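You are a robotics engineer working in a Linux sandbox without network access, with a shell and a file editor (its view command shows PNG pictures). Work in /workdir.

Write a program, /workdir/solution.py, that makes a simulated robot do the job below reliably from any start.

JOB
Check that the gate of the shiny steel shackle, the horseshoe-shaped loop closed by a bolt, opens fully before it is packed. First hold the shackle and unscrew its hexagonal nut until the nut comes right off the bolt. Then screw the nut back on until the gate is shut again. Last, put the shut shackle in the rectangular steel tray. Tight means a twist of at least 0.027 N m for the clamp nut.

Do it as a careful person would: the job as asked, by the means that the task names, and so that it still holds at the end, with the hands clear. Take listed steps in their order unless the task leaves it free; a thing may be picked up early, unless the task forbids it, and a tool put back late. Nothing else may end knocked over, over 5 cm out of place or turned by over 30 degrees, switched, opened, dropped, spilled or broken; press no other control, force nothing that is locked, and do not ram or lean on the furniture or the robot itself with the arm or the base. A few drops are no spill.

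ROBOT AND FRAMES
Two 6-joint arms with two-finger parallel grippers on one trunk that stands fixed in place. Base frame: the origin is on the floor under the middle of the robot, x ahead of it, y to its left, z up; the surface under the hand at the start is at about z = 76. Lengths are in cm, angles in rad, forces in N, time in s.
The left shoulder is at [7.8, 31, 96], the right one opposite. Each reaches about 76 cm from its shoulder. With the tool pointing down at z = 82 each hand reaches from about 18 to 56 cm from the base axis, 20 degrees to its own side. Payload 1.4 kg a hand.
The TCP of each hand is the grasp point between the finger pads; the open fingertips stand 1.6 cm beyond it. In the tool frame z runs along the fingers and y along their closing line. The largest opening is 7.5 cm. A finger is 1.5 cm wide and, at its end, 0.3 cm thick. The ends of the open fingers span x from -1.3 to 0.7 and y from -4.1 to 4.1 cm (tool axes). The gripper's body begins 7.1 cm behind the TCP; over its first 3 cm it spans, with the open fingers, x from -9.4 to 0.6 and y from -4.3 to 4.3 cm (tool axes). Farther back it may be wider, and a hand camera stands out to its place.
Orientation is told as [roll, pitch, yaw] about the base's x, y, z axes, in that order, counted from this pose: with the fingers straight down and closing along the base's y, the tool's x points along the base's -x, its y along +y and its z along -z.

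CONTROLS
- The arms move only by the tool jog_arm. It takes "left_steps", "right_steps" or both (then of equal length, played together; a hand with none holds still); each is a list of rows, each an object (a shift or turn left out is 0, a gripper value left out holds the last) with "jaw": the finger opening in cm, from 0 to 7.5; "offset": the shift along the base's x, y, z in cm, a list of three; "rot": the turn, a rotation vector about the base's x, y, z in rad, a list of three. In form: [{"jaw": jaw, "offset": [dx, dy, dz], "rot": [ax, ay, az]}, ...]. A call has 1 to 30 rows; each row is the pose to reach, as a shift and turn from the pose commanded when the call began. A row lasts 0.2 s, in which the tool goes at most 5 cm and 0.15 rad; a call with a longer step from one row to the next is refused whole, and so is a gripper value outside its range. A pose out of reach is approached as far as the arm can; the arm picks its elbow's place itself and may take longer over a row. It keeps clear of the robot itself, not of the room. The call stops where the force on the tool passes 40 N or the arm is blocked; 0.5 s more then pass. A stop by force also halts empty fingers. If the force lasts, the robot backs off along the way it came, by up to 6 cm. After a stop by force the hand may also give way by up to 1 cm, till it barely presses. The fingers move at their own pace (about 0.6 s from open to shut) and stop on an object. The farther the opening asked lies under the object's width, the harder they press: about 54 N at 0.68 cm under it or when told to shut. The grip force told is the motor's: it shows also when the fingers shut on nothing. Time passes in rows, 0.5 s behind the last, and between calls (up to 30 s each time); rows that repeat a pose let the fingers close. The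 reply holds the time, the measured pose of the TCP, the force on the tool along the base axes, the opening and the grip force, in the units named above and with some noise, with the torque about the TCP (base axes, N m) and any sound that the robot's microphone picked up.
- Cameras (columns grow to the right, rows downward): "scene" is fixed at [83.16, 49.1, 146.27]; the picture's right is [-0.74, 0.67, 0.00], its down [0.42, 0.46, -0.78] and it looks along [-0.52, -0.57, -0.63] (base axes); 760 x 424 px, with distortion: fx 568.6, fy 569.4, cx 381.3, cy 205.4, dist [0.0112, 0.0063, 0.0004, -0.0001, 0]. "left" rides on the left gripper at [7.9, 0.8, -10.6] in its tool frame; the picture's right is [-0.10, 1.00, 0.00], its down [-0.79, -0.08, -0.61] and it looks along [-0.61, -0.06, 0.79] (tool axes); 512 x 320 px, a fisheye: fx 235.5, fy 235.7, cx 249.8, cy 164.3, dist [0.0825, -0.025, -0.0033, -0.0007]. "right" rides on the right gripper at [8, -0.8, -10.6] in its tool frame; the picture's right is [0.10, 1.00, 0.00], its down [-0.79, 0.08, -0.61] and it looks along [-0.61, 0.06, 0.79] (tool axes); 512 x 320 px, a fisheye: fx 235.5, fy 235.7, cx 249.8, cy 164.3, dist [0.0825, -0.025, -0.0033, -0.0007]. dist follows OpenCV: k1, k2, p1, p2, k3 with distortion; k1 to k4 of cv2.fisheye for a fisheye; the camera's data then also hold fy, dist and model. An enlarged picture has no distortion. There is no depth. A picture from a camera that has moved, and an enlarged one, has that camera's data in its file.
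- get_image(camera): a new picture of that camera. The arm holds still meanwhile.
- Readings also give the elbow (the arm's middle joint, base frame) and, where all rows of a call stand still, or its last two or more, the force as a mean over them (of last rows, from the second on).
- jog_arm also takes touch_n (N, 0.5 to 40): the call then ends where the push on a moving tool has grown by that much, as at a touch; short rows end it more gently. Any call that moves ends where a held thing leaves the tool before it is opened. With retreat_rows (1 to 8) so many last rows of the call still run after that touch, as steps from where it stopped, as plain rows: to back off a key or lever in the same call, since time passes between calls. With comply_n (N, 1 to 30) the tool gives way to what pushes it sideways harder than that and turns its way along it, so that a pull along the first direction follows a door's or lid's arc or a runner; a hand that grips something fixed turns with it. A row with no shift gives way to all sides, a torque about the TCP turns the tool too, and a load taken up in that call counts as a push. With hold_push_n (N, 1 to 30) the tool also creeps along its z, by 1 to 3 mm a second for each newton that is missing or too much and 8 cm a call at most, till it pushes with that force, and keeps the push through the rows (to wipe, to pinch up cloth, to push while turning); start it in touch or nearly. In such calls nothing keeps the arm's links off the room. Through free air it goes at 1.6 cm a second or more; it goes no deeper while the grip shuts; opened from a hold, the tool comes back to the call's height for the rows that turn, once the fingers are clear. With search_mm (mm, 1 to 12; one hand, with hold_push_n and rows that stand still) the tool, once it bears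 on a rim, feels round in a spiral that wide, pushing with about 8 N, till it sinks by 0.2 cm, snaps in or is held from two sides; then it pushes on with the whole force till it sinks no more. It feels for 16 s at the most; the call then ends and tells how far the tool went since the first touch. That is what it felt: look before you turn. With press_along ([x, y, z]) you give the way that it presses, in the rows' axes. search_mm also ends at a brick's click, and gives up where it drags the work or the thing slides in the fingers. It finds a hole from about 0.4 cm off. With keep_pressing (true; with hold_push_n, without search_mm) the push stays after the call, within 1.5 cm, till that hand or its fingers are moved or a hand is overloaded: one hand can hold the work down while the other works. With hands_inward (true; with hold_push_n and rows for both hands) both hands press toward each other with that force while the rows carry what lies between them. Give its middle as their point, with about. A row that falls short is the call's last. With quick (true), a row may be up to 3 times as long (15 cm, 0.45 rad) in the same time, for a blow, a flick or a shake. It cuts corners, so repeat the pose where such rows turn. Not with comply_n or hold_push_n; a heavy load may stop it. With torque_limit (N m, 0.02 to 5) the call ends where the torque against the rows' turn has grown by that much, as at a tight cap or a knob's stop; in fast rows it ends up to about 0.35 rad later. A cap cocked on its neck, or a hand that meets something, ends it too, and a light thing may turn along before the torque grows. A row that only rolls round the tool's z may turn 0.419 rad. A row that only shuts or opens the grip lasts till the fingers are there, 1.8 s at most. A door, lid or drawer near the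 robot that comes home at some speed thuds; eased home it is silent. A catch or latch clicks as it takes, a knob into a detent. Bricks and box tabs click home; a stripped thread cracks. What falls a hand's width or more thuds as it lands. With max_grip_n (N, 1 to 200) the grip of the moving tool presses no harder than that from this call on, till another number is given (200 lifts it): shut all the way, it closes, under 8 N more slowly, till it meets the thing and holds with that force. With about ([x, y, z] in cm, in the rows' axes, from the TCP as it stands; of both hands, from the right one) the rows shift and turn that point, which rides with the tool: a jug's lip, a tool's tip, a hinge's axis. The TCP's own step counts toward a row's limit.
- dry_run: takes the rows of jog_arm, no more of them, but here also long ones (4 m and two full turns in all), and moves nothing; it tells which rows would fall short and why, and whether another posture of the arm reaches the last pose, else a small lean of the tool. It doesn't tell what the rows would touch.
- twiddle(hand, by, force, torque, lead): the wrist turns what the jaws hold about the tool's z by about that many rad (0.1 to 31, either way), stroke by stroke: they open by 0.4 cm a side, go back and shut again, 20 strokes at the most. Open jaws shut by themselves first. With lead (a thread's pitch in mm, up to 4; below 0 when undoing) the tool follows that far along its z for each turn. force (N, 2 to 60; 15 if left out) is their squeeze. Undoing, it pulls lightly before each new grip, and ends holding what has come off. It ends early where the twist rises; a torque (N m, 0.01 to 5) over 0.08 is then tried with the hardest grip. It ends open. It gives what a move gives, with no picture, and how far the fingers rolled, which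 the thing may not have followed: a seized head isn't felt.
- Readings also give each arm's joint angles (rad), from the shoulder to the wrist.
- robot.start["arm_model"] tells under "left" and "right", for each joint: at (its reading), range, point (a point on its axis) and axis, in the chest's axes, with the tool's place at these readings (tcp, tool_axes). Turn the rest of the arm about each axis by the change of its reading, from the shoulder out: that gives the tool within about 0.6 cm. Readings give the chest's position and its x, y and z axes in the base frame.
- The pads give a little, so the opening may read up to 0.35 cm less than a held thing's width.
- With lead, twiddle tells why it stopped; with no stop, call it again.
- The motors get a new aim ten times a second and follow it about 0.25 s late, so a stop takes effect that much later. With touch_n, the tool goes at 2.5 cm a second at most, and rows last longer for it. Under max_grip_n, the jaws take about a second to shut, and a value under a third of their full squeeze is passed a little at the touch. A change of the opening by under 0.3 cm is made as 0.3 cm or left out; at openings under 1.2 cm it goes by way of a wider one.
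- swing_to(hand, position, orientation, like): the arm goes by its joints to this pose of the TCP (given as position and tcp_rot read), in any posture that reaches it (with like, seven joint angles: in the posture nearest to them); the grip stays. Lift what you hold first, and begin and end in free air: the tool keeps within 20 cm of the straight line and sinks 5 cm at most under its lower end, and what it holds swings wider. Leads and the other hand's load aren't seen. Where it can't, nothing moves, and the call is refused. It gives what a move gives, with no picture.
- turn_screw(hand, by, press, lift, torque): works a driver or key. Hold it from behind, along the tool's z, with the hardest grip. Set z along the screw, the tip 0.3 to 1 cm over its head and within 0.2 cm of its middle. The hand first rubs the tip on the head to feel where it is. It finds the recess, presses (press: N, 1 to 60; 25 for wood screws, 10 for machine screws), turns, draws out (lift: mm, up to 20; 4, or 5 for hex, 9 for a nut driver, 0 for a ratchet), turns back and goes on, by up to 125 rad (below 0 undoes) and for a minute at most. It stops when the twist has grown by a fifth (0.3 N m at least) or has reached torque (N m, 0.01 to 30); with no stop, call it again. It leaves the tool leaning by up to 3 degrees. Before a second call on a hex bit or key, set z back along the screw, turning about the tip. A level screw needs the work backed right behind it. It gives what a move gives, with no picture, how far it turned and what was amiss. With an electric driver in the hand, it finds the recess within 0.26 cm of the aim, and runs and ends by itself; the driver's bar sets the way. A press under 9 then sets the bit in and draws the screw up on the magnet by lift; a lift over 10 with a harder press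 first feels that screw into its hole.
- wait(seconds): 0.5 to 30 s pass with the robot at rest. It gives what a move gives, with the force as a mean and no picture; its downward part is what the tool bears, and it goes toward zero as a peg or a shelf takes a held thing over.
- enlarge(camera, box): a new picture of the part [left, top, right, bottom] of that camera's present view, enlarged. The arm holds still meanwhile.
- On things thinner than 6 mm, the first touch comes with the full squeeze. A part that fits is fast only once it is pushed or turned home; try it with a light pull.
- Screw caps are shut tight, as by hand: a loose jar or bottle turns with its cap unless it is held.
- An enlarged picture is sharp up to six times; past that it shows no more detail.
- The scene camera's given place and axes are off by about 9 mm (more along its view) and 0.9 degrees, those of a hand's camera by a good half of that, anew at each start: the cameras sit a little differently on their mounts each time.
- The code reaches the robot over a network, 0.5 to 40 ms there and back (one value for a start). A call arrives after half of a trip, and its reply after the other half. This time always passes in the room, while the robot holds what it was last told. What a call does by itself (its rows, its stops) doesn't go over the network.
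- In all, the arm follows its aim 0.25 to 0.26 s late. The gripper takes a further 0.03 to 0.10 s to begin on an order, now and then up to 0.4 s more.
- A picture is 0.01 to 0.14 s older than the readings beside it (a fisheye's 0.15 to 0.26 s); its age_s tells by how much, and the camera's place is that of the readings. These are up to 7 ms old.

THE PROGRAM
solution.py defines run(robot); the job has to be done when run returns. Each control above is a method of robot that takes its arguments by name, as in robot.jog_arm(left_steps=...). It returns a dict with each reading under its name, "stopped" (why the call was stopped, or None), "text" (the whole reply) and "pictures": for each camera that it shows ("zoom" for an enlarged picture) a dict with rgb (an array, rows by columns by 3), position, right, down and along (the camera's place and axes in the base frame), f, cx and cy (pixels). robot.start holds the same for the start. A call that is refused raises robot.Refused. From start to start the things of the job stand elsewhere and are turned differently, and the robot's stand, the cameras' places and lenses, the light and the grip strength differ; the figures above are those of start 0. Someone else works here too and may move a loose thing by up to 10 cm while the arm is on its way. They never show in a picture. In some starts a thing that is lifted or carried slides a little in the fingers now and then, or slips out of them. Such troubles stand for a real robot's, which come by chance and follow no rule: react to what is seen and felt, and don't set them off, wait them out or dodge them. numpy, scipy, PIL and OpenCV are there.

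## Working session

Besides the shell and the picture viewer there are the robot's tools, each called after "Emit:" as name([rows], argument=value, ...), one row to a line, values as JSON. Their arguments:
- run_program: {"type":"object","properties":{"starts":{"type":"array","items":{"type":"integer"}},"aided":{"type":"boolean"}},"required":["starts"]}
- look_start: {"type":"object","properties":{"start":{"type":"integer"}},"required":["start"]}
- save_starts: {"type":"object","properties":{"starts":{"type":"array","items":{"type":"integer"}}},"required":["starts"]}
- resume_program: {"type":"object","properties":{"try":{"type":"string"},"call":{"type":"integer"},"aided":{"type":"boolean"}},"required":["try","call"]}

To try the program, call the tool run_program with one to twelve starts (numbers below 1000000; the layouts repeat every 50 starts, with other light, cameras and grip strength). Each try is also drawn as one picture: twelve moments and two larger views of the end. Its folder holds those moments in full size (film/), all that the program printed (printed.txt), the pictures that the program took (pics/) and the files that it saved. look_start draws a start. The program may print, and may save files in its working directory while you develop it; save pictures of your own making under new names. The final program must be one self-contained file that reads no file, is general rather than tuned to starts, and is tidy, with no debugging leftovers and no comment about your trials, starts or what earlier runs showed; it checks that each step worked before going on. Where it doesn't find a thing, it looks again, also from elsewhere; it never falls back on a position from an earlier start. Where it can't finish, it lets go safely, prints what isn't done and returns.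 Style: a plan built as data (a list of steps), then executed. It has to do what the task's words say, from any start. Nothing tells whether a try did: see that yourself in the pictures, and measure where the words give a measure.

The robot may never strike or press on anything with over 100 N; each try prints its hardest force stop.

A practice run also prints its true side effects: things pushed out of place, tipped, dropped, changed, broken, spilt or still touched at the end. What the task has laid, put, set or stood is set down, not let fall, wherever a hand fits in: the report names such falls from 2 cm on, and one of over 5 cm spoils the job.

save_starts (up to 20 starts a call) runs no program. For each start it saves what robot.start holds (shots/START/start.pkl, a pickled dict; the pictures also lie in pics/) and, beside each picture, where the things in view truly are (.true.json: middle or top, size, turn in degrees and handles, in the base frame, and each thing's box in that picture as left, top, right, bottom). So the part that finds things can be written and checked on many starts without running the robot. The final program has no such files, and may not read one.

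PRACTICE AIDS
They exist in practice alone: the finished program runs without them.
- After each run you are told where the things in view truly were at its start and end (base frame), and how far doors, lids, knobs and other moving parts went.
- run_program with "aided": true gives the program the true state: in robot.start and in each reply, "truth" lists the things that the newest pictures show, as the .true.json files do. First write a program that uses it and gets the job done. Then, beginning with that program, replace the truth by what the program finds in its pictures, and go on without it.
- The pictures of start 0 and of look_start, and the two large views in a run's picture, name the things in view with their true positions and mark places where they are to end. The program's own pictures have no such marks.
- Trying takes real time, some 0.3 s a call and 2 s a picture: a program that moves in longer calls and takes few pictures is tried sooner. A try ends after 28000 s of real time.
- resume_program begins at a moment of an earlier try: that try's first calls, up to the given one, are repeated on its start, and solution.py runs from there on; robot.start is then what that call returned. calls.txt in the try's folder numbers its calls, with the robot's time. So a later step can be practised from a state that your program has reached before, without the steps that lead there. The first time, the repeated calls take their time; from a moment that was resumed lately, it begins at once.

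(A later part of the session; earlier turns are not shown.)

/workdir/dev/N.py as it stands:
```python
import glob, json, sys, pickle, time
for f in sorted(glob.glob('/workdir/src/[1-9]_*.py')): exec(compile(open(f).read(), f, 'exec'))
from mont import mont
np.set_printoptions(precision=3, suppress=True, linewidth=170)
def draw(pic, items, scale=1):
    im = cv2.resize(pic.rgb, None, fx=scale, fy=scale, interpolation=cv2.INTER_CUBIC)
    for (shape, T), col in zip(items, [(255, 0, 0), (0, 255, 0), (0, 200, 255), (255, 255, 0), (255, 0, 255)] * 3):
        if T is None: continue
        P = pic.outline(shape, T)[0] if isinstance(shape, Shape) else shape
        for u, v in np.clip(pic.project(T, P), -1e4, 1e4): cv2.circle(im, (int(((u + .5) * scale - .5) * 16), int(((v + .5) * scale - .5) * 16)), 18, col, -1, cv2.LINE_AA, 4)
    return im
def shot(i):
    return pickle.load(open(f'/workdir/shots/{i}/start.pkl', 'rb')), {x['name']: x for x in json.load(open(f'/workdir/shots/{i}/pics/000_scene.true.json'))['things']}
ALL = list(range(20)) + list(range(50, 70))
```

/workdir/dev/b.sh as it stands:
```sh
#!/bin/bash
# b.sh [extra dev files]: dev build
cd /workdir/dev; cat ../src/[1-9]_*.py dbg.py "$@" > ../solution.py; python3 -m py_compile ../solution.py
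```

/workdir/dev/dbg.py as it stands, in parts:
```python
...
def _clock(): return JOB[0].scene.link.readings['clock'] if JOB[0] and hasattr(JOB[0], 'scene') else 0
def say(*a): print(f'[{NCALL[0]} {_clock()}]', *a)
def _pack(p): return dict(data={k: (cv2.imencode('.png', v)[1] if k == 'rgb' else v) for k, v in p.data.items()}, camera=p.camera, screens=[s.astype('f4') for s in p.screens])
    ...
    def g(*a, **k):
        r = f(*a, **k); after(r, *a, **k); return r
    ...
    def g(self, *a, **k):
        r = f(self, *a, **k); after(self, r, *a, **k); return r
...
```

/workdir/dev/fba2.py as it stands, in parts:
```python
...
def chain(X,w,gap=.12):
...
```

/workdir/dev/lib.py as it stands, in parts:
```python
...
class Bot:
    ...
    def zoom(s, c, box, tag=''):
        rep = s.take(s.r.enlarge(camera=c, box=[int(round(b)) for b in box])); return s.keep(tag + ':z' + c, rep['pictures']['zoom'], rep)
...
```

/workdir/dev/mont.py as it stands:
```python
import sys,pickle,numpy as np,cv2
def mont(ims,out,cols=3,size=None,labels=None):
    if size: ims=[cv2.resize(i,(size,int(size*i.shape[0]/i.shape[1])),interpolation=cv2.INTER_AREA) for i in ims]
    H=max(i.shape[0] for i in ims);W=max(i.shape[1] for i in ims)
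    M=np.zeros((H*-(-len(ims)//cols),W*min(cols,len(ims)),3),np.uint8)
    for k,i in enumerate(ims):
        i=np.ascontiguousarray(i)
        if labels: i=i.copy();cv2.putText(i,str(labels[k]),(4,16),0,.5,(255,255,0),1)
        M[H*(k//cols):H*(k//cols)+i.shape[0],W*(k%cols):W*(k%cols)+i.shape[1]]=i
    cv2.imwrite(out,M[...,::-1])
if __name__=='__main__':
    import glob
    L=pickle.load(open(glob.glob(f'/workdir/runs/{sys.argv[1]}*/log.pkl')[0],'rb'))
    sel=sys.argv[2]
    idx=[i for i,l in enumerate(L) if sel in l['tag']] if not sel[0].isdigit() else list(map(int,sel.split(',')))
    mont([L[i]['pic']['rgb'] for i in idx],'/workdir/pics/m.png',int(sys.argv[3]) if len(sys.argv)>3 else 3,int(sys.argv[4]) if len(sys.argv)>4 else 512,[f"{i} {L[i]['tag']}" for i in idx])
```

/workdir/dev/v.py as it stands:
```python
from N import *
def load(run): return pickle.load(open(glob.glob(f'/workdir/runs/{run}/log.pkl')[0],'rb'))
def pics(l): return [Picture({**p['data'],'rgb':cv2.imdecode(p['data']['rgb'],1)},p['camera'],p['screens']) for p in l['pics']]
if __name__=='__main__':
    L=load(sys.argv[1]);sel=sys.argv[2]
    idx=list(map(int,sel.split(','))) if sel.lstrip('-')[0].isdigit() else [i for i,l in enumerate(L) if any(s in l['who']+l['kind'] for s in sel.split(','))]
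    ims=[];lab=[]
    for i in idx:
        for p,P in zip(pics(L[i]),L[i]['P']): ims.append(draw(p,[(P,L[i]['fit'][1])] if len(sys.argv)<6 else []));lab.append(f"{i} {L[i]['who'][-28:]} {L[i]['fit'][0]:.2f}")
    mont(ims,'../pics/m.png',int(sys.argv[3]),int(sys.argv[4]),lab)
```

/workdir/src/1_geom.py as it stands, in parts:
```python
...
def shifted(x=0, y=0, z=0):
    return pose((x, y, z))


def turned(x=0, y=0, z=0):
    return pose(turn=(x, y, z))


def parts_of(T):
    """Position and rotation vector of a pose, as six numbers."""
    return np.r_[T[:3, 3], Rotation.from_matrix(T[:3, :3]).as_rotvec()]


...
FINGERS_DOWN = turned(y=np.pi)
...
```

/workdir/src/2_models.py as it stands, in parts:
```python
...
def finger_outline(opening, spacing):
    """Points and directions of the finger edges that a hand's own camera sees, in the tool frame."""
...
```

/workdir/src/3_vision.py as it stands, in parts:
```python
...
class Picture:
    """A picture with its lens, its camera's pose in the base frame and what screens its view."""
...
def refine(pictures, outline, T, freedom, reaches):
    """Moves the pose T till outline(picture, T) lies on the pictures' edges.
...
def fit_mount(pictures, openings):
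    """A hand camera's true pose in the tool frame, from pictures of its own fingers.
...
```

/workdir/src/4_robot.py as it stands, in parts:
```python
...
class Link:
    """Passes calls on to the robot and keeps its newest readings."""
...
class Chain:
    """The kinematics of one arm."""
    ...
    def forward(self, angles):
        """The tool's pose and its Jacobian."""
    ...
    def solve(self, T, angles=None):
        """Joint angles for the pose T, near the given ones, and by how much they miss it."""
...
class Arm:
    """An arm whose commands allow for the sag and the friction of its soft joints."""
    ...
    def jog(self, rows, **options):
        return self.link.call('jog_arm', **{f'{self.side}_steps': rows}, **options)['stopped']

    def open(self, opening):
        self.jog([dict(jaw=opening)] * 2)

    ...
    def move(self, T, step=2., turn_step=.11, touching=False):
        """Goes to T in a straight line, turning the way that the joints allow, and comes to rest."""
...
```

```bash
cd /workdir/dev && python3 - <<'E'
s=open('dbg.py').read()
s=s.replace("def say(*a): print(f'[{NCALL[0]} {_clock()}]', *a)","_print = print; _LOGF = [None]\ndef say(*a):\n    if not _LOGF[0]: _LOGF[0] = open('log.txt', 'w')\n    _print(f'[{NCALL[0]} {_clock()}]', *a, file=_LOGF[0], flush=True)\ndef print(*a):\n    say(*a)\n    if not str(a[0]).startswith('Done'): _print(f'[{NCALL[0]}]', *a)")
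open('dbg.py','w').write(s)
E
cat > v2.py <<'E'
# v2.py cols size run:idx,idx run:idx ... (append r to idx for raw)
from v import *
ims=[];lab=[]
for a in sys.argv[3:]:
    run,sel=a.split(':'); L=load(run)
    for t in sel.split(','):
        i=int(t.rstrip('r'))
        for p,P in zip(pics(L[i]),L[i]['P']): ims.append(draw(p,[] if t[-1]=='r' else [(P,L[i]['fit'][1])]));lab.append(f"{run} {i} {L[i]['fit'][0]:.2f}")
mont(ims,'../pics/m.png',int(sys.argv[1]),int(sys.argv[2]),lab)
E
python3 v2.py 4 400 026_start0:15,15r,16,16r 026_start5:25,26,26r,19 026_start6:145,145r 026_start4:17,17r; grep NUT ../runs/026_start6/printed.txt | cut -c1-90
```

```text
[106 85.4]   #25 NUT 0.39 [-0.    -2.619 -0.004 -0.     1.026  0.001]
[127 109.8]   #30 NUT 0.40 [-0.001 -2.694 -0.004  0.    -0.024  0.   ]
[146 133.1]   #35 NUT 0.41 [ 0.003 -2.756  0.004  0.     0.259  0.001]
[167 159.3]   #44 NUT 0.48 [ 0.006 -2.833  0.009 -0.     0.51   0.001]
[187 187.7]   #49 NUT 0.54 [ 0.002 -2.899  0.001  0.     0.585  0.001]
[202 208.3]   #53 NUT 0.54 [ 0.003 -2.98   0.001  0.     0.577  0.001]
[223 232.8]   #59 NUT 0.42 [ 0.003 -3.05   0.002  0.     0.033  0.001]
[245 257.5]   #66 NUT 0.43 [-0.006 -3.118 -0.009  0.     0.087  0.001]
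[260 280.9]   #72 NUT 0.47 [ 0.003 -3.21   0.002  0.     0.377  0.001]
[292 322.1]   #85 NUT 0.46 [-0.001 -3.26  -0.001  0.     0.437  0.001]
[300 341.8]   #88 NUT 0.51 [ 0.021 -3.32   0.025  0.     0.448  0.002]
[309 358.5]   #92 NUT 0.50 [-0.001 -3.422 -0.     0.001  0.434  0.001]
[328 389.6]   #99 NUT 0.53 [-0.007 -3.532 -0.013  0.001  0.437  0.001]
[337 405.9]   #102 NUT 0.77 [-0.119 -6.255 -0.167  0.003  1.78  -0.028]
[346 410.1]   #106 NUT 0.77 [ 0.136 -4.937 -0.21  -0.001  1.793 -0.029]
[370 447.0]   #112 NUT 0.54 [-0.009 -3.45  -0.004 -0.001  0.439 -0.001]
[388 471.9]   #116 NUT 0.55 [-0.011 -3.376 -0.006 -0.001  0.412 -0.002]
[404 495.9]   #120 NUT 0.48 [-0.008 -3.307 -0.003 -0.001  0.286 -0.001]
[413 515.5]   #122 NUT 0.49 [-0.007 -3.227 -0.002 -0.001  0.301 -0.001]
[419 533.1]   #124 NUT 0.50 [-0.005 -3.146 -0.004 -0.001  0.261 -0.   ]
[425 552.3]   #126 NUT 0.45 [-0.014 -3.09  -0.013 -0.001  0.163 -0.001]
[433 571.9]   #128 NUT 0.49 [-0.003 -3.    -0.001 -0.001  0.109 -0.   ]
[441 593.6]   #130 NUT 0.49 [-0.002 -2.923  0.    -0.001  0.077 -0.001]
[447 610.8]   #132 NUT 0.45 [-0.011 -2.874 -0.013 -0.001 -0.017 -0.001]
[461 634.3]   #135 NUT 0.49 [ 0.005 -2.792  0.006 -0.001 -0.029 -0.001]
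[469 654.1]   #137 NUT 0.45 [ 0.004 -2.727  0.004 -0.    -0.024 -0.001]
[480 676.9]   #140 NUT 0.45 [ 0.008 -2.655  0.008  0.     0.931 -0.001]
[502 695.9]   #145 NUT 0.51 [ 0.001 -2.633 -0.001 -0.001  0.737 -0.001]
[508 700.1]   #148 NUT 0.59 [ 0.003 -2.611  0.003 -0.001  0.772 -0.001]
[511 701.1]   #150 NUT 0.53 [ 0.004 -2.614  0.003 -0.001  0.759 -0.001]
```

View /workdir/pics/m.png

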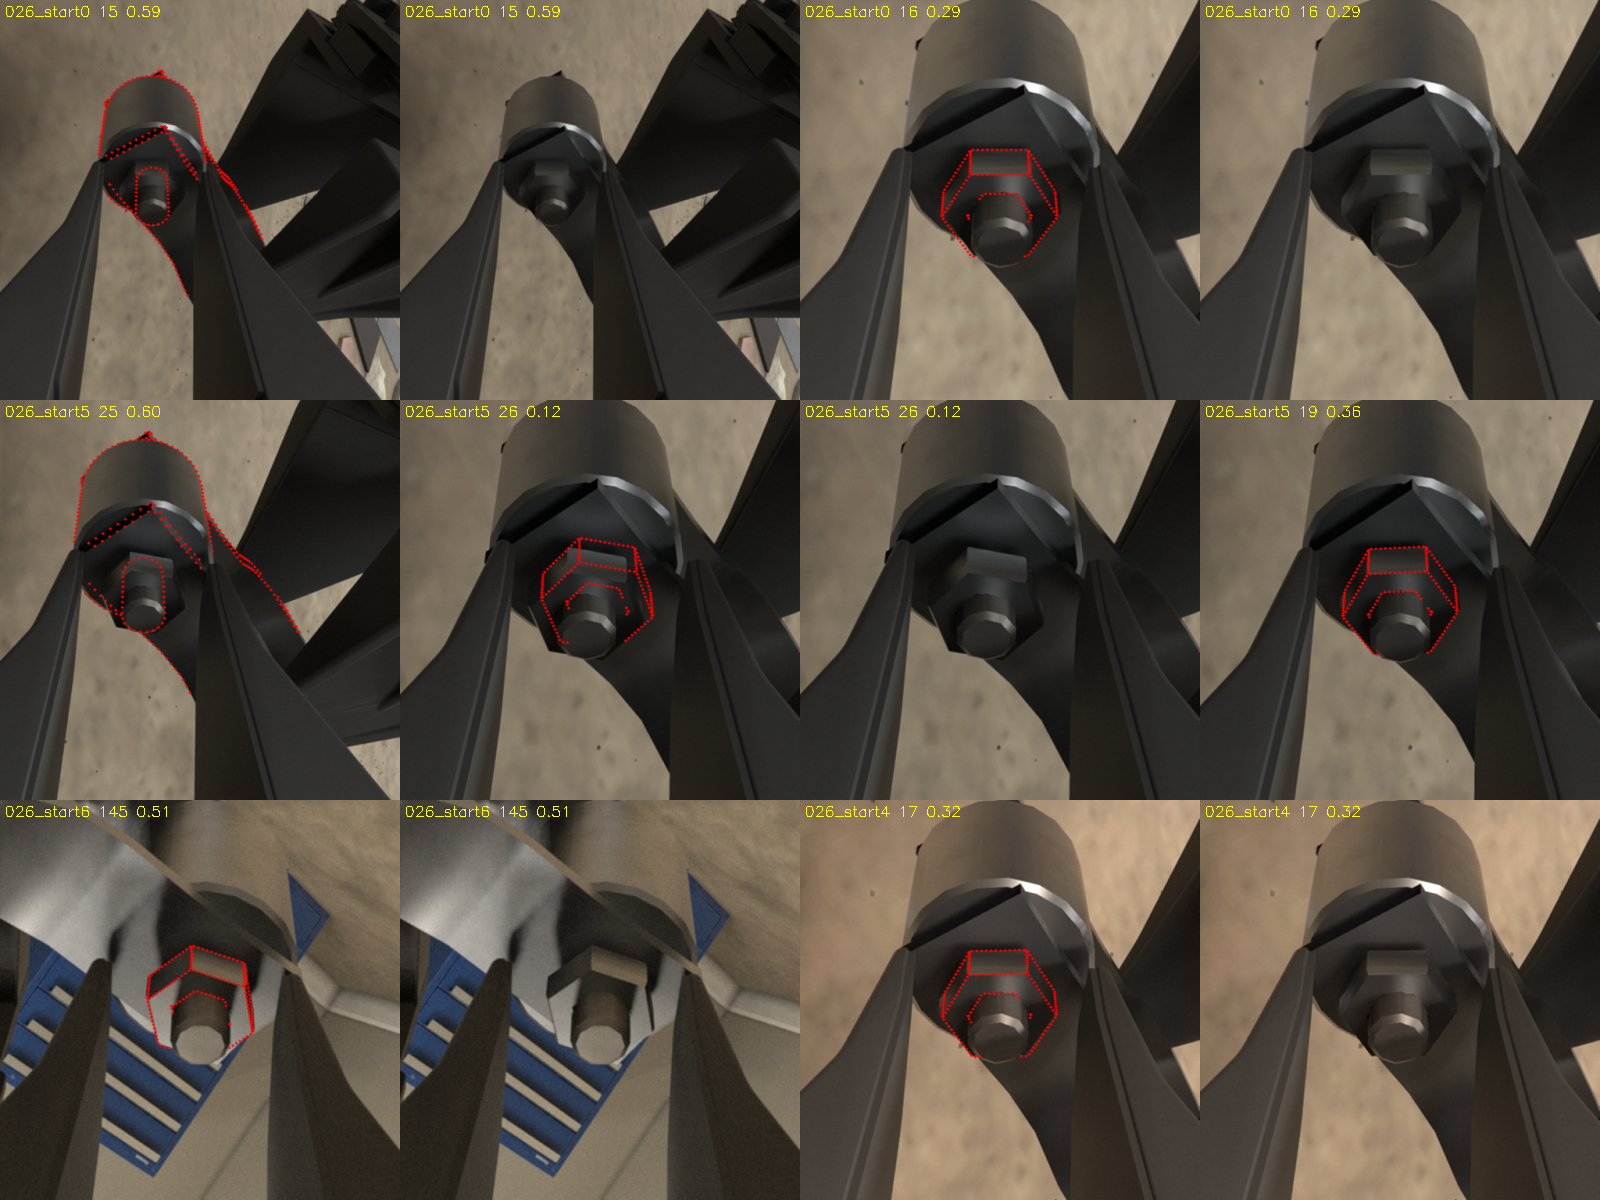

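```bash
cd /workdir/dev && cat > t9.py <<'E'
from N import *
st,_=shot(0); C=Chain(st,'left'); print(C.limits, C.shoulder)
for lean in (0,.3,.55,.65,.75,.9,1.1):
    row=[]
    for z in (78.2,82,86,90,94,100):
        best=0
        for r in np.arange(35,80,.5):
            T=shifted(*C.shoulder[:2],z)@turned(z=-.5)@shifted(r)@turned(y=-lean)@FINGERS_DOWN
            a,m=C.solve(T)
            if m<.05: best=r;aa=a
        row.append(best)
    print(lean,row,aa)
for i in ALL[:20]:
    st,t=shot(i); g=np.array(t['gate clamp']['middle']); tr=np.array(t['steel tray']['middle'])
    print(i, round(norm(g[:2]+[1.4,0]-C.shoulder[:2]),1), round(norm(tr[:2]-C.shoulder[:2]),1), round(norm(g[:2]-C.shoulder[:2]*[1,-1]),1), end=' | ')
E
python3 t9.py; echo; tail -5 ../runs/026_start7/calls.txt | cut -c1-600; tail -22 ../runs/026_start12/calls.txt | cut -c1-200
```

```text
[[-2.583  3.019]
 [-1.536  2.059]
 [ 0.035  3.054]
 [-1.536  1.536]
 [ 0.035  3.107]
 [-2.059  2.059]] [ 5.99 30.01 91.91]
0 [np.float64(48.5), np.float64(48.0), np.float64(47.0), np.float64(45.0), np.float64(42.5), np.float64(35.5)] [0.5   0.524 1.08  1.536 1.571 0.   ]
0.3 [np.float64(56.0), np.float64(55.5), np.float64(54.5), np.float64(53.0), np.float64(51.5), np.float64(47.5)] [0.5   0.849 0.519 1.473 1.571 0.   ]
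0.55 [np.float64(62.0), np.float64(61.5), np.float64(60.5), np.float64(59.5), np.float64(58.0), np.float64(55.0)] [0.5   1.026 0.24  1.324 1.571 0.   ]
0.65 [np.float64(64.5), np.float64(64.0), np.float64(63.0), np.float64(62.0), np.float64(60.5), np.float64(57.5)] [0.5   0.955 0.424 1.112 1.571 0.   ]
0.75 [np.float64(66.5), np.float64(66.0), np.float64(65.5), np.float64(64.5), np.float64(63.0), np.float64(60.5)] [0.5   1.032 0.325 1.034 1.571 0.   ]
0.9 [np.float64(69.5), np.float64(69.5), np.float64(69.0), np.float64(68.0), np.float64(67.0), np.float64(64.5)] [0.5   1.063 0.36  0.819 1.571 0.   ]
1.1 [np.float64(73.0), np.float64(73.0), np.float64(72.5), np.float64(72.0), np.float64(71.0), np.float64(69.5)] [ 0.5    1.198  0.24   0.603  1.571 -0.   ]

87 74.2 s enlarge
88 74.3 s enlarge
89 75.7 s jog_arm
90 82.0 s jog_arm
91 82.9 s jog_arm
21 18.5 s jog_arm
22 18.5 s enlarge
23 20.8 s jog_arm
24 21.5 s jog_arm
25 22.2 s jog_arm
26 23.0 s jog_arm
27 23.0 s enlarge
28 24.4 s jog_arm
29 25.1 s jog_arm
30 25.8 s jog_arm
31 26.5 s jog_arm
32 26.5 s enlarge
33 27.3 s jog_arm
34 28.0 s jog_arm
35 28.8 s jog_arm
36 29.5 s jog_arm
37 29.5 s enlarge
38 30.3 s jog_arm
39 31.0 s jog_arm
40 31.8 s jog_arm
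41 32.5 s jog_arm
42 32.5 s enlargeTraceback (most recent call last):
  File "/workdir/dev/t9.py", line 14, in <module>
    st,t=shot(i); g=np.array(t['gate clamp']['middle']); tr=np.array(t['steel tray']['middle'])
                             ~~~~~~~~~~~~~~~^^^^^^^^^^
KeyError: 'middle'
```

```bash
cd /workdir/dev && cat > t9.py <<'E'
from N import *
st,t=shot(0); print(t['gate clamp']); C=Chain(st,'left')
key=[k for k in t['gate clamp'] if 'mid' in k or 'pos' in k or 'cen' in k][0]
for i in ALL[:20]:
    st,t=shot(i); g=np.array(t['gate clamp'][key]); tr=np.array(t['steel tray'][key])
    print(i, round(norm(g[:2]+[1.4,0]-C.shoulder[:2]),1), round(norm(tr[:2]-C.shoulder[:2]),1), round(norm(g[:2]-C.shoulder[:2]*[1,-1]),1), end=' | ')
print()
# reach for yaw-0 shackle: max x of TCP for y, lean, yaw offset
for y in (-7,2.6,9.6,16.7):
  for lean in (.55,.65,.75):
    row=[]
    for yaw in (0,-.15,-.3,-.45):
        best=0
        for x in np.arange(45,80,.5):
            if C.solve(shifted(x,y,78.2)@turned(z=yaw)@turned(y=-lean)@FINGERS_DOWN)[1]<.05: best=x
        row.append(float(best))
    print(y,lean,row)
E
python3 t9.py
```

```text
{'name': 'gate clamp', 'centre': [53.5, 6.1, 77.4], 'size': [9.8, 3.1, 6.6], 'yaw': 0.0, 'tilt': 90, 'foot_top_z': [75.5, 79.2], 'box': [300, 327, 366, 389]}
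0 54.4 53.5 59.7 | 1 56.3 51.8 64.7 | 2 59.2 56.3 60.6 | 3 60.9 60.7 65.5 | 4 54.4 53.6 59.7 | 5 54.2 49.6 69.2 | 6 58.5 52.7 69.6 | 7 54.4 52.2 59.7 | 8 58.5 50.9 69.6 | 9 59.2 60.2 60.6 | 10 56.3 56.5 64.7 | 11 62.9 55.5 70.4 | 12 56.3 52.7 64.7 | 13 54.4 55.2 59.7 | 14 56.3 53.1 64.7 | 15 51.7 50.1 64.2 | 16 49.8 46.4 59.2 | 17 51.7 48.7 64.2 | 18 54.4 52.7 59.7 | 19 56.3 51.1 64.7 | 
-7 0.55 [53.5, 54.5, 55.0, 55.5]
-7 0.65 [56.0, 57.0, 58.0, 58.5]
-7 0.75 [58.5, 59.5, 60.5, 61.0]
2.6 0.55 [60.5, 61.0, 61.5, 61.5]
2.6 0.65 [63.0, 63.5, 64.0, 64.0]
2.6 0.75 [65.5, 66.0, 66.5, 66.5]
9.6 0.55 [64.0, 64.5, 64.5, 64.5]
9.6 0.65 [66.5, 67.0, 67.0, 67.0]
9.6 0.75 [68.5, 69.0, 69.5, 69.0]
16.7 0.55 [66.5, 66.5, 66.5, 66.5]
16.7 0.65 [68.5, 69.0, 69.0, 68.5]
16.7 0.75 [71.0, 71.0, 71.0, 71.0]
```

```bash
cd /workdir/dev && cat > x5.py <<'E'
def exp(self):
    for arm in self.arms:
        for place in (shifted(52, arm.sign*14, 90) @ turned(y=-.6) @ FINGERS_DOWN, shifted(36, arm.sign*30, 95) @ FINGERS_DOWN):
            arm.move(place, 3); say(arm.side)
            for d in (.04, -.04, -.01, -.003, -.001, .02, .02, .003, .001):
                before = arm.chain.forward(arm.command)[0]; arm.command = arm.command + d; aim = arm.chain.forward(arm.command)[0]
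                n = 3 if abs(d) > .015 else 1
                arm.jog([dict(offset=((aim - before)[:3, 3] * (k + 1) / n).tolist(), rot=(parts_of(aim @ inv(before))[3:] * (k + 1) / n).tolist()) for k in range(n)])
                say(d, np.round(1e3 * (arm.command - arm.angles), 1))
    raise SystemExit
PLAN = [PLAN[0]._replace(action=exp)]
E
./b.sh x5.py
```

```text
(no output)
```

Emit:
run_program(starts=[12,7,10])

```text
start 12: the program ran to its end; ended at 42 s after 40 calls; force stops 0; side effects: none; picture: runs/027_start12/film.png
truly, at the start (base frame, cm): gate clamp middle [57.1, 9.6, 77.4], turned 0.0 degrees; steel tray middle [41.8, -8.7, 78.0], turned 115.0 degrees; clamp nut middle [53.8, 7.4, 77.6], turned 0.0 degrees; rusty plate middle [46.9, -37.3, 76.1], turned -135.0 degrees; scrap plate middle [53.3, -30.9, 76.1], turned -135.0 degrees; angle iron middle [59.4, -25.3, 77.7], turned 126.0 degrees; stone chip middle [63.0, -23.3, 76.8], turned -104.0 degrees; stone chip middle [64.6, -20.0, 76.7], turned -78.0 degrees; stone chip middle [67.2, -20.2, 76.4], turned -62.0 degrees; stone chip middle [65.5, -26.3, 76.5], turned -125.0 degrees; stone chip middle [67.4, -23.7, 76.3], turned -29.0 degrees
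truly, at the end (base frame, cm): gate clamp middle [57.1, 9.6, 77.4], turned 0.0 degrees; steel tray middle [36.8, -13.3, 78.0], turned 114.0 degrees; rusty plate middle [46.9, -37.3, 76.1], turned -135.0 degrees; scrap plate middle [53.3, -30.9, 76.1], turned -135.0 degrees; angle iron middle [59.4, -25.3, 77.7], turned 126.0 degrees; cement flake middle [50.6, -47.7, 76.2], turned -16.0 degrees; cement flake middle [58.4, -44.2, 76.2], turned -32.0 degrees; cement flake middle [59.8, -42.1, 76.1], turned -5.0 degrees; clamp nut middle [53.8, 7.4, 77.6], turned 0.0 degrees; stone chip middle [63.0, -23.3, 76.8], turned -104.0 degrees; cement flake middle [63.1, -34.9, 76.2], turned -46.0 degrees; cement flake middle [56.1, -49.7, 76.2], turned 3.0 degrees; cement flake middle [61.4, -44.1, 76.2], turned -115.0 degrees; cement flake middle [54.3, -52.8, 76.1], turned 26.0 degrees; stone chip middle [65.5, -26.3, 76.5], turned -125.0 degrees; stone chip middle [64.1, -39.6, 76.4], turned -112.0 degrees
[40] real 23 cpu 0

start 7: the program ran to its end; ended at 43 s after 40 calls; force stops 0; side effects: none; picture: runs/027_start7/film.png
truly, at the start (base frame, cm): gate clamp middle [53.5, 6.1, 77.4], turned 0.0 degrees; steel tray middle [35.4, -13.1, 78.0], turned -84.0 degrees; rusty plate middle [43.4, -40.9, 76.1], turned -135.0 degrees; scrap plate middle [49.8, -34.4, 76.1], turned -135.0 degrees; clamp nut middle [50.2, 3.9, 77.6], turned 0.0 degrees; angle iron middle [55.9, -28.8, 77.7], turned 126.0 degrees; stone chip middle [59.4, -26.8, 76.8], turned -104.0 degrees; stone chip middle [61.0, -23.5, 76.7], turned -78.0 degrees; stone chip middle [62.0, -29.8, 76.5], turned -125.0 degrees; cement flake middle [59.6, -38.4, 76.2],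 turned -46.0 degrees; stone chip middle [67.3, -18.6, 76.3], turned -170.0 degrees
truly, at the end (base frame, cm): gate clamp middle [53.5, 6.1, 77.4], turned 0.0 degrees; steel tray middle [35.4, -13.1, 78.0], turned -84.0 degrees; rusty plate middle [43.4, -40.9, 76.1], turned -135.0 degrees; scrap plate middle [49.8, -34.4, 76.1], turned -135.0 degrees; angle iron middle [55.9, -28.8, 77.7], turned 126.0 degrees; stone chip middle [59.4, -26.8, 76.8], turned -104.0 degrees; cement flake middle [59.6, -38.4, 76.2], turned -46.0 degrees; stone chip middle [61.0, -23.5, 76.7], turned -78.0 degrees; stone chip middle [62.0, -29.8, 76.5], turned -125.0 degrees; clamp nut middle [50.2, 3.9, 77.6], turned 0.0 degrees; stone chip middle [60.6, -43.2, 76.4], turned -112.0 degrees; stone chip middle [63.7, -23.8, 76.4], turned -62.0 degrees; cement flake middle [52.6, -53.2, 76.2], turned 3.0 degrees; stone chip middle [65.0, -31.7, 76.4], turned -41.0 degrees; stone chip middle [64.9, -37.8, 76.4], turned -121.0 degrees; cement flake middle [50.8, -56.4, 76.1], turned 26.0 degrees
[40] real 24 cpu 0

start 10: the program ran to its end; ended at 43 s after 40 calls; force stops 0; side effects: none; picture: runs/027_start10/film.png
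truly, at the start (base frame, cm): gate clamp middle [57.1, 9.6, 77.4], turned 0.0 degrees; steel tray middle [43.5, -12.2, 78.0], turned 54.0 degrees; rusty plate middle [46.9, -37.3, 76.1], turned -135.0 degrees; scrap plate middle [53.3, -30.9, 76.1], turned -135.0 degrees; angle iron middle [59.4, -25.3, 77.7], turned 126.0 degrees; clamp nut middle [53.8, 7.5, 77.6], turned 0.0 degrees; stone chip middle [63.0, -23.3, 76.8], turned -104.0 degrees; stone chip middle [64.6, -19.9, 76.7], turned -78.0 degrees; stone chip middle [65.5, -26.3, 76.5], turned -125.0 degrees; stone chip middle [67.2, -20.2, 76.4], turned -62.0 degrees
truly, at the end (base frame, cm): gate clamp middle [57.1, 9.6, 77.4], turned 0.0 degrees; steel tray middle [43.5, -12.2, 78.0], turned 54.0 degrees; rusty plate middle [46.9, -37.3, 76.1], turned -135.0 degrees; scrap plate middle [53.3, -30.9, 76.1], turned -135.0 degrees; angle iron middle [59.4, -25.3, 77.7], turned 126.0 degrees; cement flake middle [58.4, -44.2, 76.2], turned -32.0 degrees; cement flake middle [59.8, -42.1, 76.1], turned -5.0 degrees; clamp nut middle [53.8, 7.5, 77.6], turned 0.0 degrees; cement flake middle [63.1, -34.9, 76.2], turned -46.0 degrees; stone chip middle [63.0, -23.3, 76.8], turned -104.0 degrees; stone chip middle [65.5, -26.3, 76.5], turned -125.0 degrees; stone chip middle [64.1, -39.6, 76.4], turned -112.0 degrees; stone chip middle [64.6, -19.9, 76.7], turned -78.0 degrees; cement flake middle [60.2, -51.0, 76.2], turned -10.0 degrees; stone chip middle [67.4, -23.7, 76.3], turned -29.0 degrees; stone chip middle [68.6, -28.2, 76.4], turned -41.0 degrees
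[40] real 24 cpu 0
```

```bash
cd /workdir/runs; paste <(cut -d']' -f2 027_start12/log.txt) <(cut -d'[' -f3 027_start7/log.txt) <(cut -d'[' -f3 027_start10/log.txt) | tr -s ' '
```

```text
 left		
 0.04 [ 7.9 13.5 10.7 3.8 9.7 13.5	 1.7 13.1 2.8 6.8 4.9 1.5]	 0.5 17.6 -0.7 9.6 5.6 5.6]
 -0.04 [ -2.1 -18.3 1.3 -11.3 -8.1 -1.1	 -2.6 -14. -7.4 -10.8 -4.4 -8.3]	 -0.5 -19.2 5.4 -16.7 -3.2 -5.4]
 -0.01 [ -2.4 -13.9 -0.9 -14.9 -6.4 0.3	 -3.8 -10.7 -12.4 -1. -7.2 -6.4]	 -0.9 -16.1 1.3 -9.2 -0.3 -4. ]
 -0.003 [ -4.6 -15.8 3.8 -14.2 -10.5 -3.6	 -3.5 -11. -11.4 -1.7 -5.3 -4. ]	 -1.6 -16.6 2.4 -10.9 -2. -6. ]
 -0.001 [ -4.6 -14.5 2.4 -11.1 -9.6 -2.6	 -3. -11.9 -8.9 -3. -6.1 -5.6]	 -1.7 -17.4 0.8 -11.3 -2.5 -6.2]
 0.02 [2.7 1.5 5. 5. 2.1 4.2	1. 6.8 8.7 0.6 1.7 2. ]	2.2 2.9 3.7 6.9 0.3 4.1]
 0.02 [ 5.3 14.5 -3.9 11.6 5.8 5.4	3.8 9.9 1.5 4.1 6.9 2.5]	 5.6 13.5 3.8 7.6 11.6 10.2]
 0.003 [ 5.1 12.8 -1.3 12.2 8.7 9.2	4.9 9. 2.7 5. 9. 6.6]	 1.1 12.2 3.9 5.1 1. 2.5]
 0.001 [5.9 9.6 1.2 5.4 8.3 3.7	 4.9 11.7 -4.7 9.5 10.5 7.8]	 2.2 11.1 0.5 4.6 3.8 3.6]
 left		
 0.04 [ 3.1 10.3 -0.6 9.7 2.7 3.4	2.6 9.3 8.2 1.5 2.6 8.3]	5.5 9. 3.6 3.7 4.1 3.8]
 -0.04 [ -6.4 -16.7 -3.5 -7.3 -8.2 -8.2	 -4.7 -14.4 -3.5 -10. -4. -3.1]	-3.1 -9.7 -6.1 0.1 -4.9 -7.9]
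 -0.01 [ -5. -12.9 -8.4 -5.1 -7.2 -6.8	 -3.1 -10.8 -6.2 -6. -4.9 -4.4]	 -5. -5.1 -15.9 2.2 -7.8 -8.8]
 -0.003 [ -3.8 -12.7 -6.9 -6.8 -5. -6.6	 -3.7 -13.4 -3.2 -8.5 -5.8 -7.1]	 -5. -8.2 -3.8 -2.8 -10.6 -7.8]
 -0.001 [ -4.5 -14.9 -2. -9.5 -6. -7.3	-3.7 -8.5 -5.9 -3.6 -6.8 -9. ]	-2.5 -9.9 -1.6 -4.3 -6.5 -7.3]
 0.02 [1.4 4.8 5.5 2.3 6.7 3.6	 3.9 5.6 11.6 -1.1 6. 4.5]	2.9 9.2 2.6 6.5 6.1 5.1]
 0.02 [ 5.4 13.5 -3.7 7.6 6.3 10.6	1.3 8.5 5.3 3.9 3.8 6.9]	3.2 6.5 5.1 3.3 3.1 3.4]
 0.003 [4.6 9.9 0.2 2.1 4.9 6.9	4.8 5.2 8.4 3. 7.3 3.5]	 3.8 3.5 7.7 -1.2 6.4 6.1]
 0.001 [ 4.2 10.9 1.2 3.1 5.9 8.4	5.4 6.7 7.7 4.2 8.3 5. ]	 4. 5.1 6.2 -0.4 6.5 6.3]
 right		
 0.04 [ 3.5 8. 10.2 4.5 7.9 1.3	 1.3 8.7 11.6 -1.8 6.3 2.4]	 4.3 14.3 4.5 5.3 10.5 4.4]
 -0.04 [ -5.3 -21.5 -5.5 -3.9 -10.4 -9. 	 -3.2 -17.7 -2.9 -11.1 -4.7 -4.3]	 -1.6 -20.8 -1.5 -14.9 -4.4 -5. ]
 -0.01 [ -4.9 -21.8 3.4 -5.3 -9.2 -7. 	 -3.2 -13.2 -7.7 -0.8 -8.1 -2.9]	 -4.1 -16. 1.7 -15.3 -2. -1.3]
 -0.003 [ -5.2 -18.9 0.4 -6.7 -5.6 -6.3	 -0.6 -13.7 -9.6 0.9 1.7 -0.4]	 -2.7 -16.3 1.8 -14.9 -3. -4.6]
 -0.001 [ -4. -19.9 1.4 -9. -4.6 -7. 	 -1.1 -15.7 -7.8 -1. 0.1 -1.7]	 -2.4 -15.1 -1.5 -11.7 -4.1 -4.5]
 0.02 [3.7 2. 0.2 1.5 3.1 3.7	 4.6 1.8 12.4 2.5 8.1 4.3]	5.8 3.9 1.1 6.4 9.6 4.1]
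 0.02 [3.9 9.8 8.4 6.5 8.1 5.9	 2.7 11.7 6.6 5.5 4.3 2.5]	 4.5 7.3 5.5 -3.1 11. 5.5]
 0.003 [ 3.9 11.9 3.1 10.7 4.7 2.9	 3.4 13.1 2. 8.3 8.3 5.2]	3.4 8.2 2.9 2.5 3.9 0.5]
 0.001 [ 3.2 10.7 6.7 3.4 4.4 4.4	 3.7 13.4 2.2 6.3 8.9 5.6]	 2.9 10.8 -0.3 6.1 7.4 3.7]
 right		
 0.04 [ 1. 4.7 11.6 2.9 7.2 -1. 	3. 9.7 4.1 1.8 5.3 5.3]	3. 9.4 0.9 7.4 7.6 3.3]
 -0.04 [ -8.4 -15.3 -3.8 -5.7 -10.4 -11.5	 -4.3 -11.8 -3.1 -4.5 -6.3 -4.1]	 -4.7 -12.2 -3.8 -7.2 -7.1 -6.5]
 -0.01 [ -6.6 -13.3 -6. -5.6 -8.2 -11.7	 -2.2 -15.9 -2.1 -10.4 -4.2 -6. ]	 -1.9 -11.1 -11.2 -3. -3. -5.7]
 -0.003 [ -4.7 -10.4 -7.6 -4. -6.7 -2.8	 -7.2 -13.1 -3.9 -4.4 -9.1 -10. ]	-0.1 -7.6 -8.3 -0.3 -2.7 -5.9]
 -0.001 [ -5.9 -11.8 -8.1 -5.1 -6.8 -5.9	 -1.9 -11.8 -1.2 -4.4 -1.8 -5.7]	-1.1 -8.5 -9. -1.7 -3.7 -6.9]
 0.02 [3.4 5.9 3.4 0.8 4.6 0.3	1.4 6.2 4.9 3.6 2.7 1.6]	4.3 9.4 2.7 2.8 7.9 6.5]
 0.02 [2.7 9.9 2.7 7.4 9.1 2.6	 3.4 10.6 4.5 1.2 4.5 3.6]	 4. 14.2 -1.4 7.8 9.4 9.2]
 0.003 [ 0.4 12. 1.6 6.3 3.4 2.3	 0.8 6.2 2.4 -0.5 5. 3.1]	3. 7.9 2. 3.3 7.1 2.2]
 0.001 [-1.1 11.1 -1.5 9.2 5.6 0.9	 1.9 6.9 4.2 -0. 6. 4.1]	4.5 8.7 1.2 4.2 7.3 0.8]
 real 23 cpu 0		
```

```bash
cd /workdir/dev && ls ../runs/026_start8/pics; cat ../runs/026_start8/pics/006_zoom.json | head -c 700; cat mont.py; python3 - <<'E'
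from N import *
fs=sorted(glob.glob('/workdir/runs/026_start8/pics/*zoom.png'))[1:]+sorted(glob.glob('/workdir/runs/026_start12/pics/*zoom.png'))[1:3]
mont([cv2.imread(f)[...,::-1].copy() for f in fs],'../pics/m.png',3,450,[f[-26:] for f in fs])
E
```

```text
000_left.json
000_left.png
000_right.json
000_right.png
000_scene.json
000_scene.png
001_scene.json
001_scene.png
002_scene.json
002_scene.png
003_zoom.json
003_zoom.png
007_zoom.json
007_zoom.png
009_zoom.json
009_zoom.png
012_zoom.json
012_zoom.png
015_zoom.json
015_zoom.png
import sys,pickle,numpy as np,cv2
def mont(ims,out,cols=3,size=None,labels=None):
    if size: ims=[cv2.resize(i,(size,int(size*i.shape[0]/i.shape[1])),interpolation=cv2.INTER_AREA) for i in ims]
    H=max(i.shape[0] for i in ims);W=max(i.shape[1] for i in ims)
    M=np.zeros((H*-(-len(ims)//cols),W*min(cols,len(ims)),3),np.uint8)
    for k,i in enumerate(ims):
        i=np.ascontiguousarray(i)
        if labels: i=i.copy();cv2.putText(i,str(labels[k]),(4,16),0,.5,(255,255,0),1)
        M[H*(k//cols):H*(k//cols)+i.shape[0],W*(k%cols):W*(k%cols)+i.shape[1]]=i
    cv2.imwrite(out,M[...,::-1])
if __name__=='__main__':
    import glob
    L=pickle.load(open(glob.glob(f'/workdir/runs/{sys.argv[1]}*/log.pkl')[0],'rb'))
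    sel=sys.argv[2]
    idx=[i for i,l in enumerate(L) if sel in l['tag']] if not sel[0].isdigit() else list(map(int,sel.split(',')))
    mont([L[i]['pic']['rgb'] for i in idx],'/workdir/pics/m.png',int(sys.argv[3]) if len(sys.argv)>3 else 3,int(sys.argv[4]) if len(sys.argv)>4 else 512,[f"{i} {L[i]['tag']}" for i in idx])cat: ../runs/026_start8/pics/006_zoom.json: No such file or directory
```

View /workdir/pics/m.png

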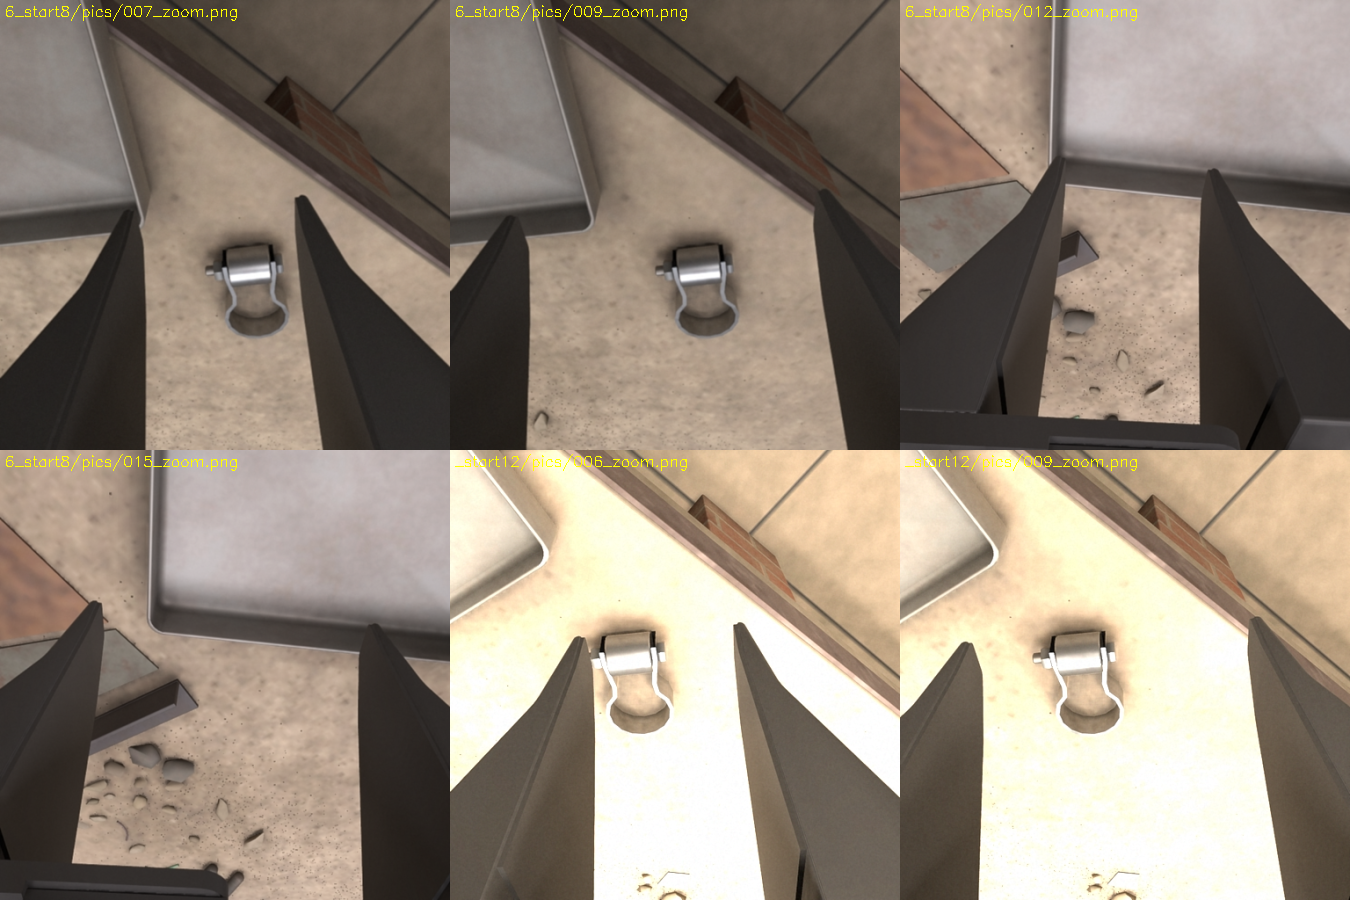

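```bash
cd /workdir/dev && cat > t10.py <<'E'
from N import *
ims=[]
for i in (8,12,0):
    st,_=shot(i)
    class R: start=st
    arm=Arm(Link(R),'left')
    fs=sorted(glob.glob(f'/workdir/runs/026_start{i}/pics/*zoom.png'))[1:3]
    ps=[Picture({**json.load(open(f[:-3]+'json')),'rgb':cv2.imread(f)[...,::-1].copy()},arm.camera.mount) for f in fs]
    fit=fit_mount(ps,[4,7.49]); print(fit.score,parts_of(inv(arm.camera.mount)@fit.pose), ps[0].size)
    T=arm.camera.mount@inv(fit.pose)
    ims+=[draw(p,[(finger_outline(o,.12)[0],T)]) for p,o in zip(ps,(4,7.49))]
    op=dict(zip(ps,(4,7.49)))
    f2=refine(ps,lambda p,_:finger_outline(op[p],.12),T,(.5,.5,.5,.02,.02,.02),(12,8,6,4,3,3,2)); print(f2.score,parts_of(inv(arm.camera.mount)@inv(f2.pose)@arm.camera.mount))
mont(ims[:2],'../pics/m.png',2,600)
E
python3 t10.py
```

```text
0.6252914755033924 [ 0.091 -0.766  1.882  0.006 -0.003  0.002] [512 512]
0.6255948799185873 [ 0.093 -0.762  1.882  0.007 -0.003  0.002]
0.7491393016957173 [ 0.26  -0.028  0.919  0.013 -0.003  0.   ] [512 512]
0.7459193105521136 [ 0.264 -0.02   0.918  0.013 -0.003  0.   ]
0.779308217182403 [ 0.082  0.41  -0.577  0.004  0.004 -0.005] [512 512]
0.7794780312892995 [ 0.079  0.412 -0.577  0.004  0.004 -0.005]
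```

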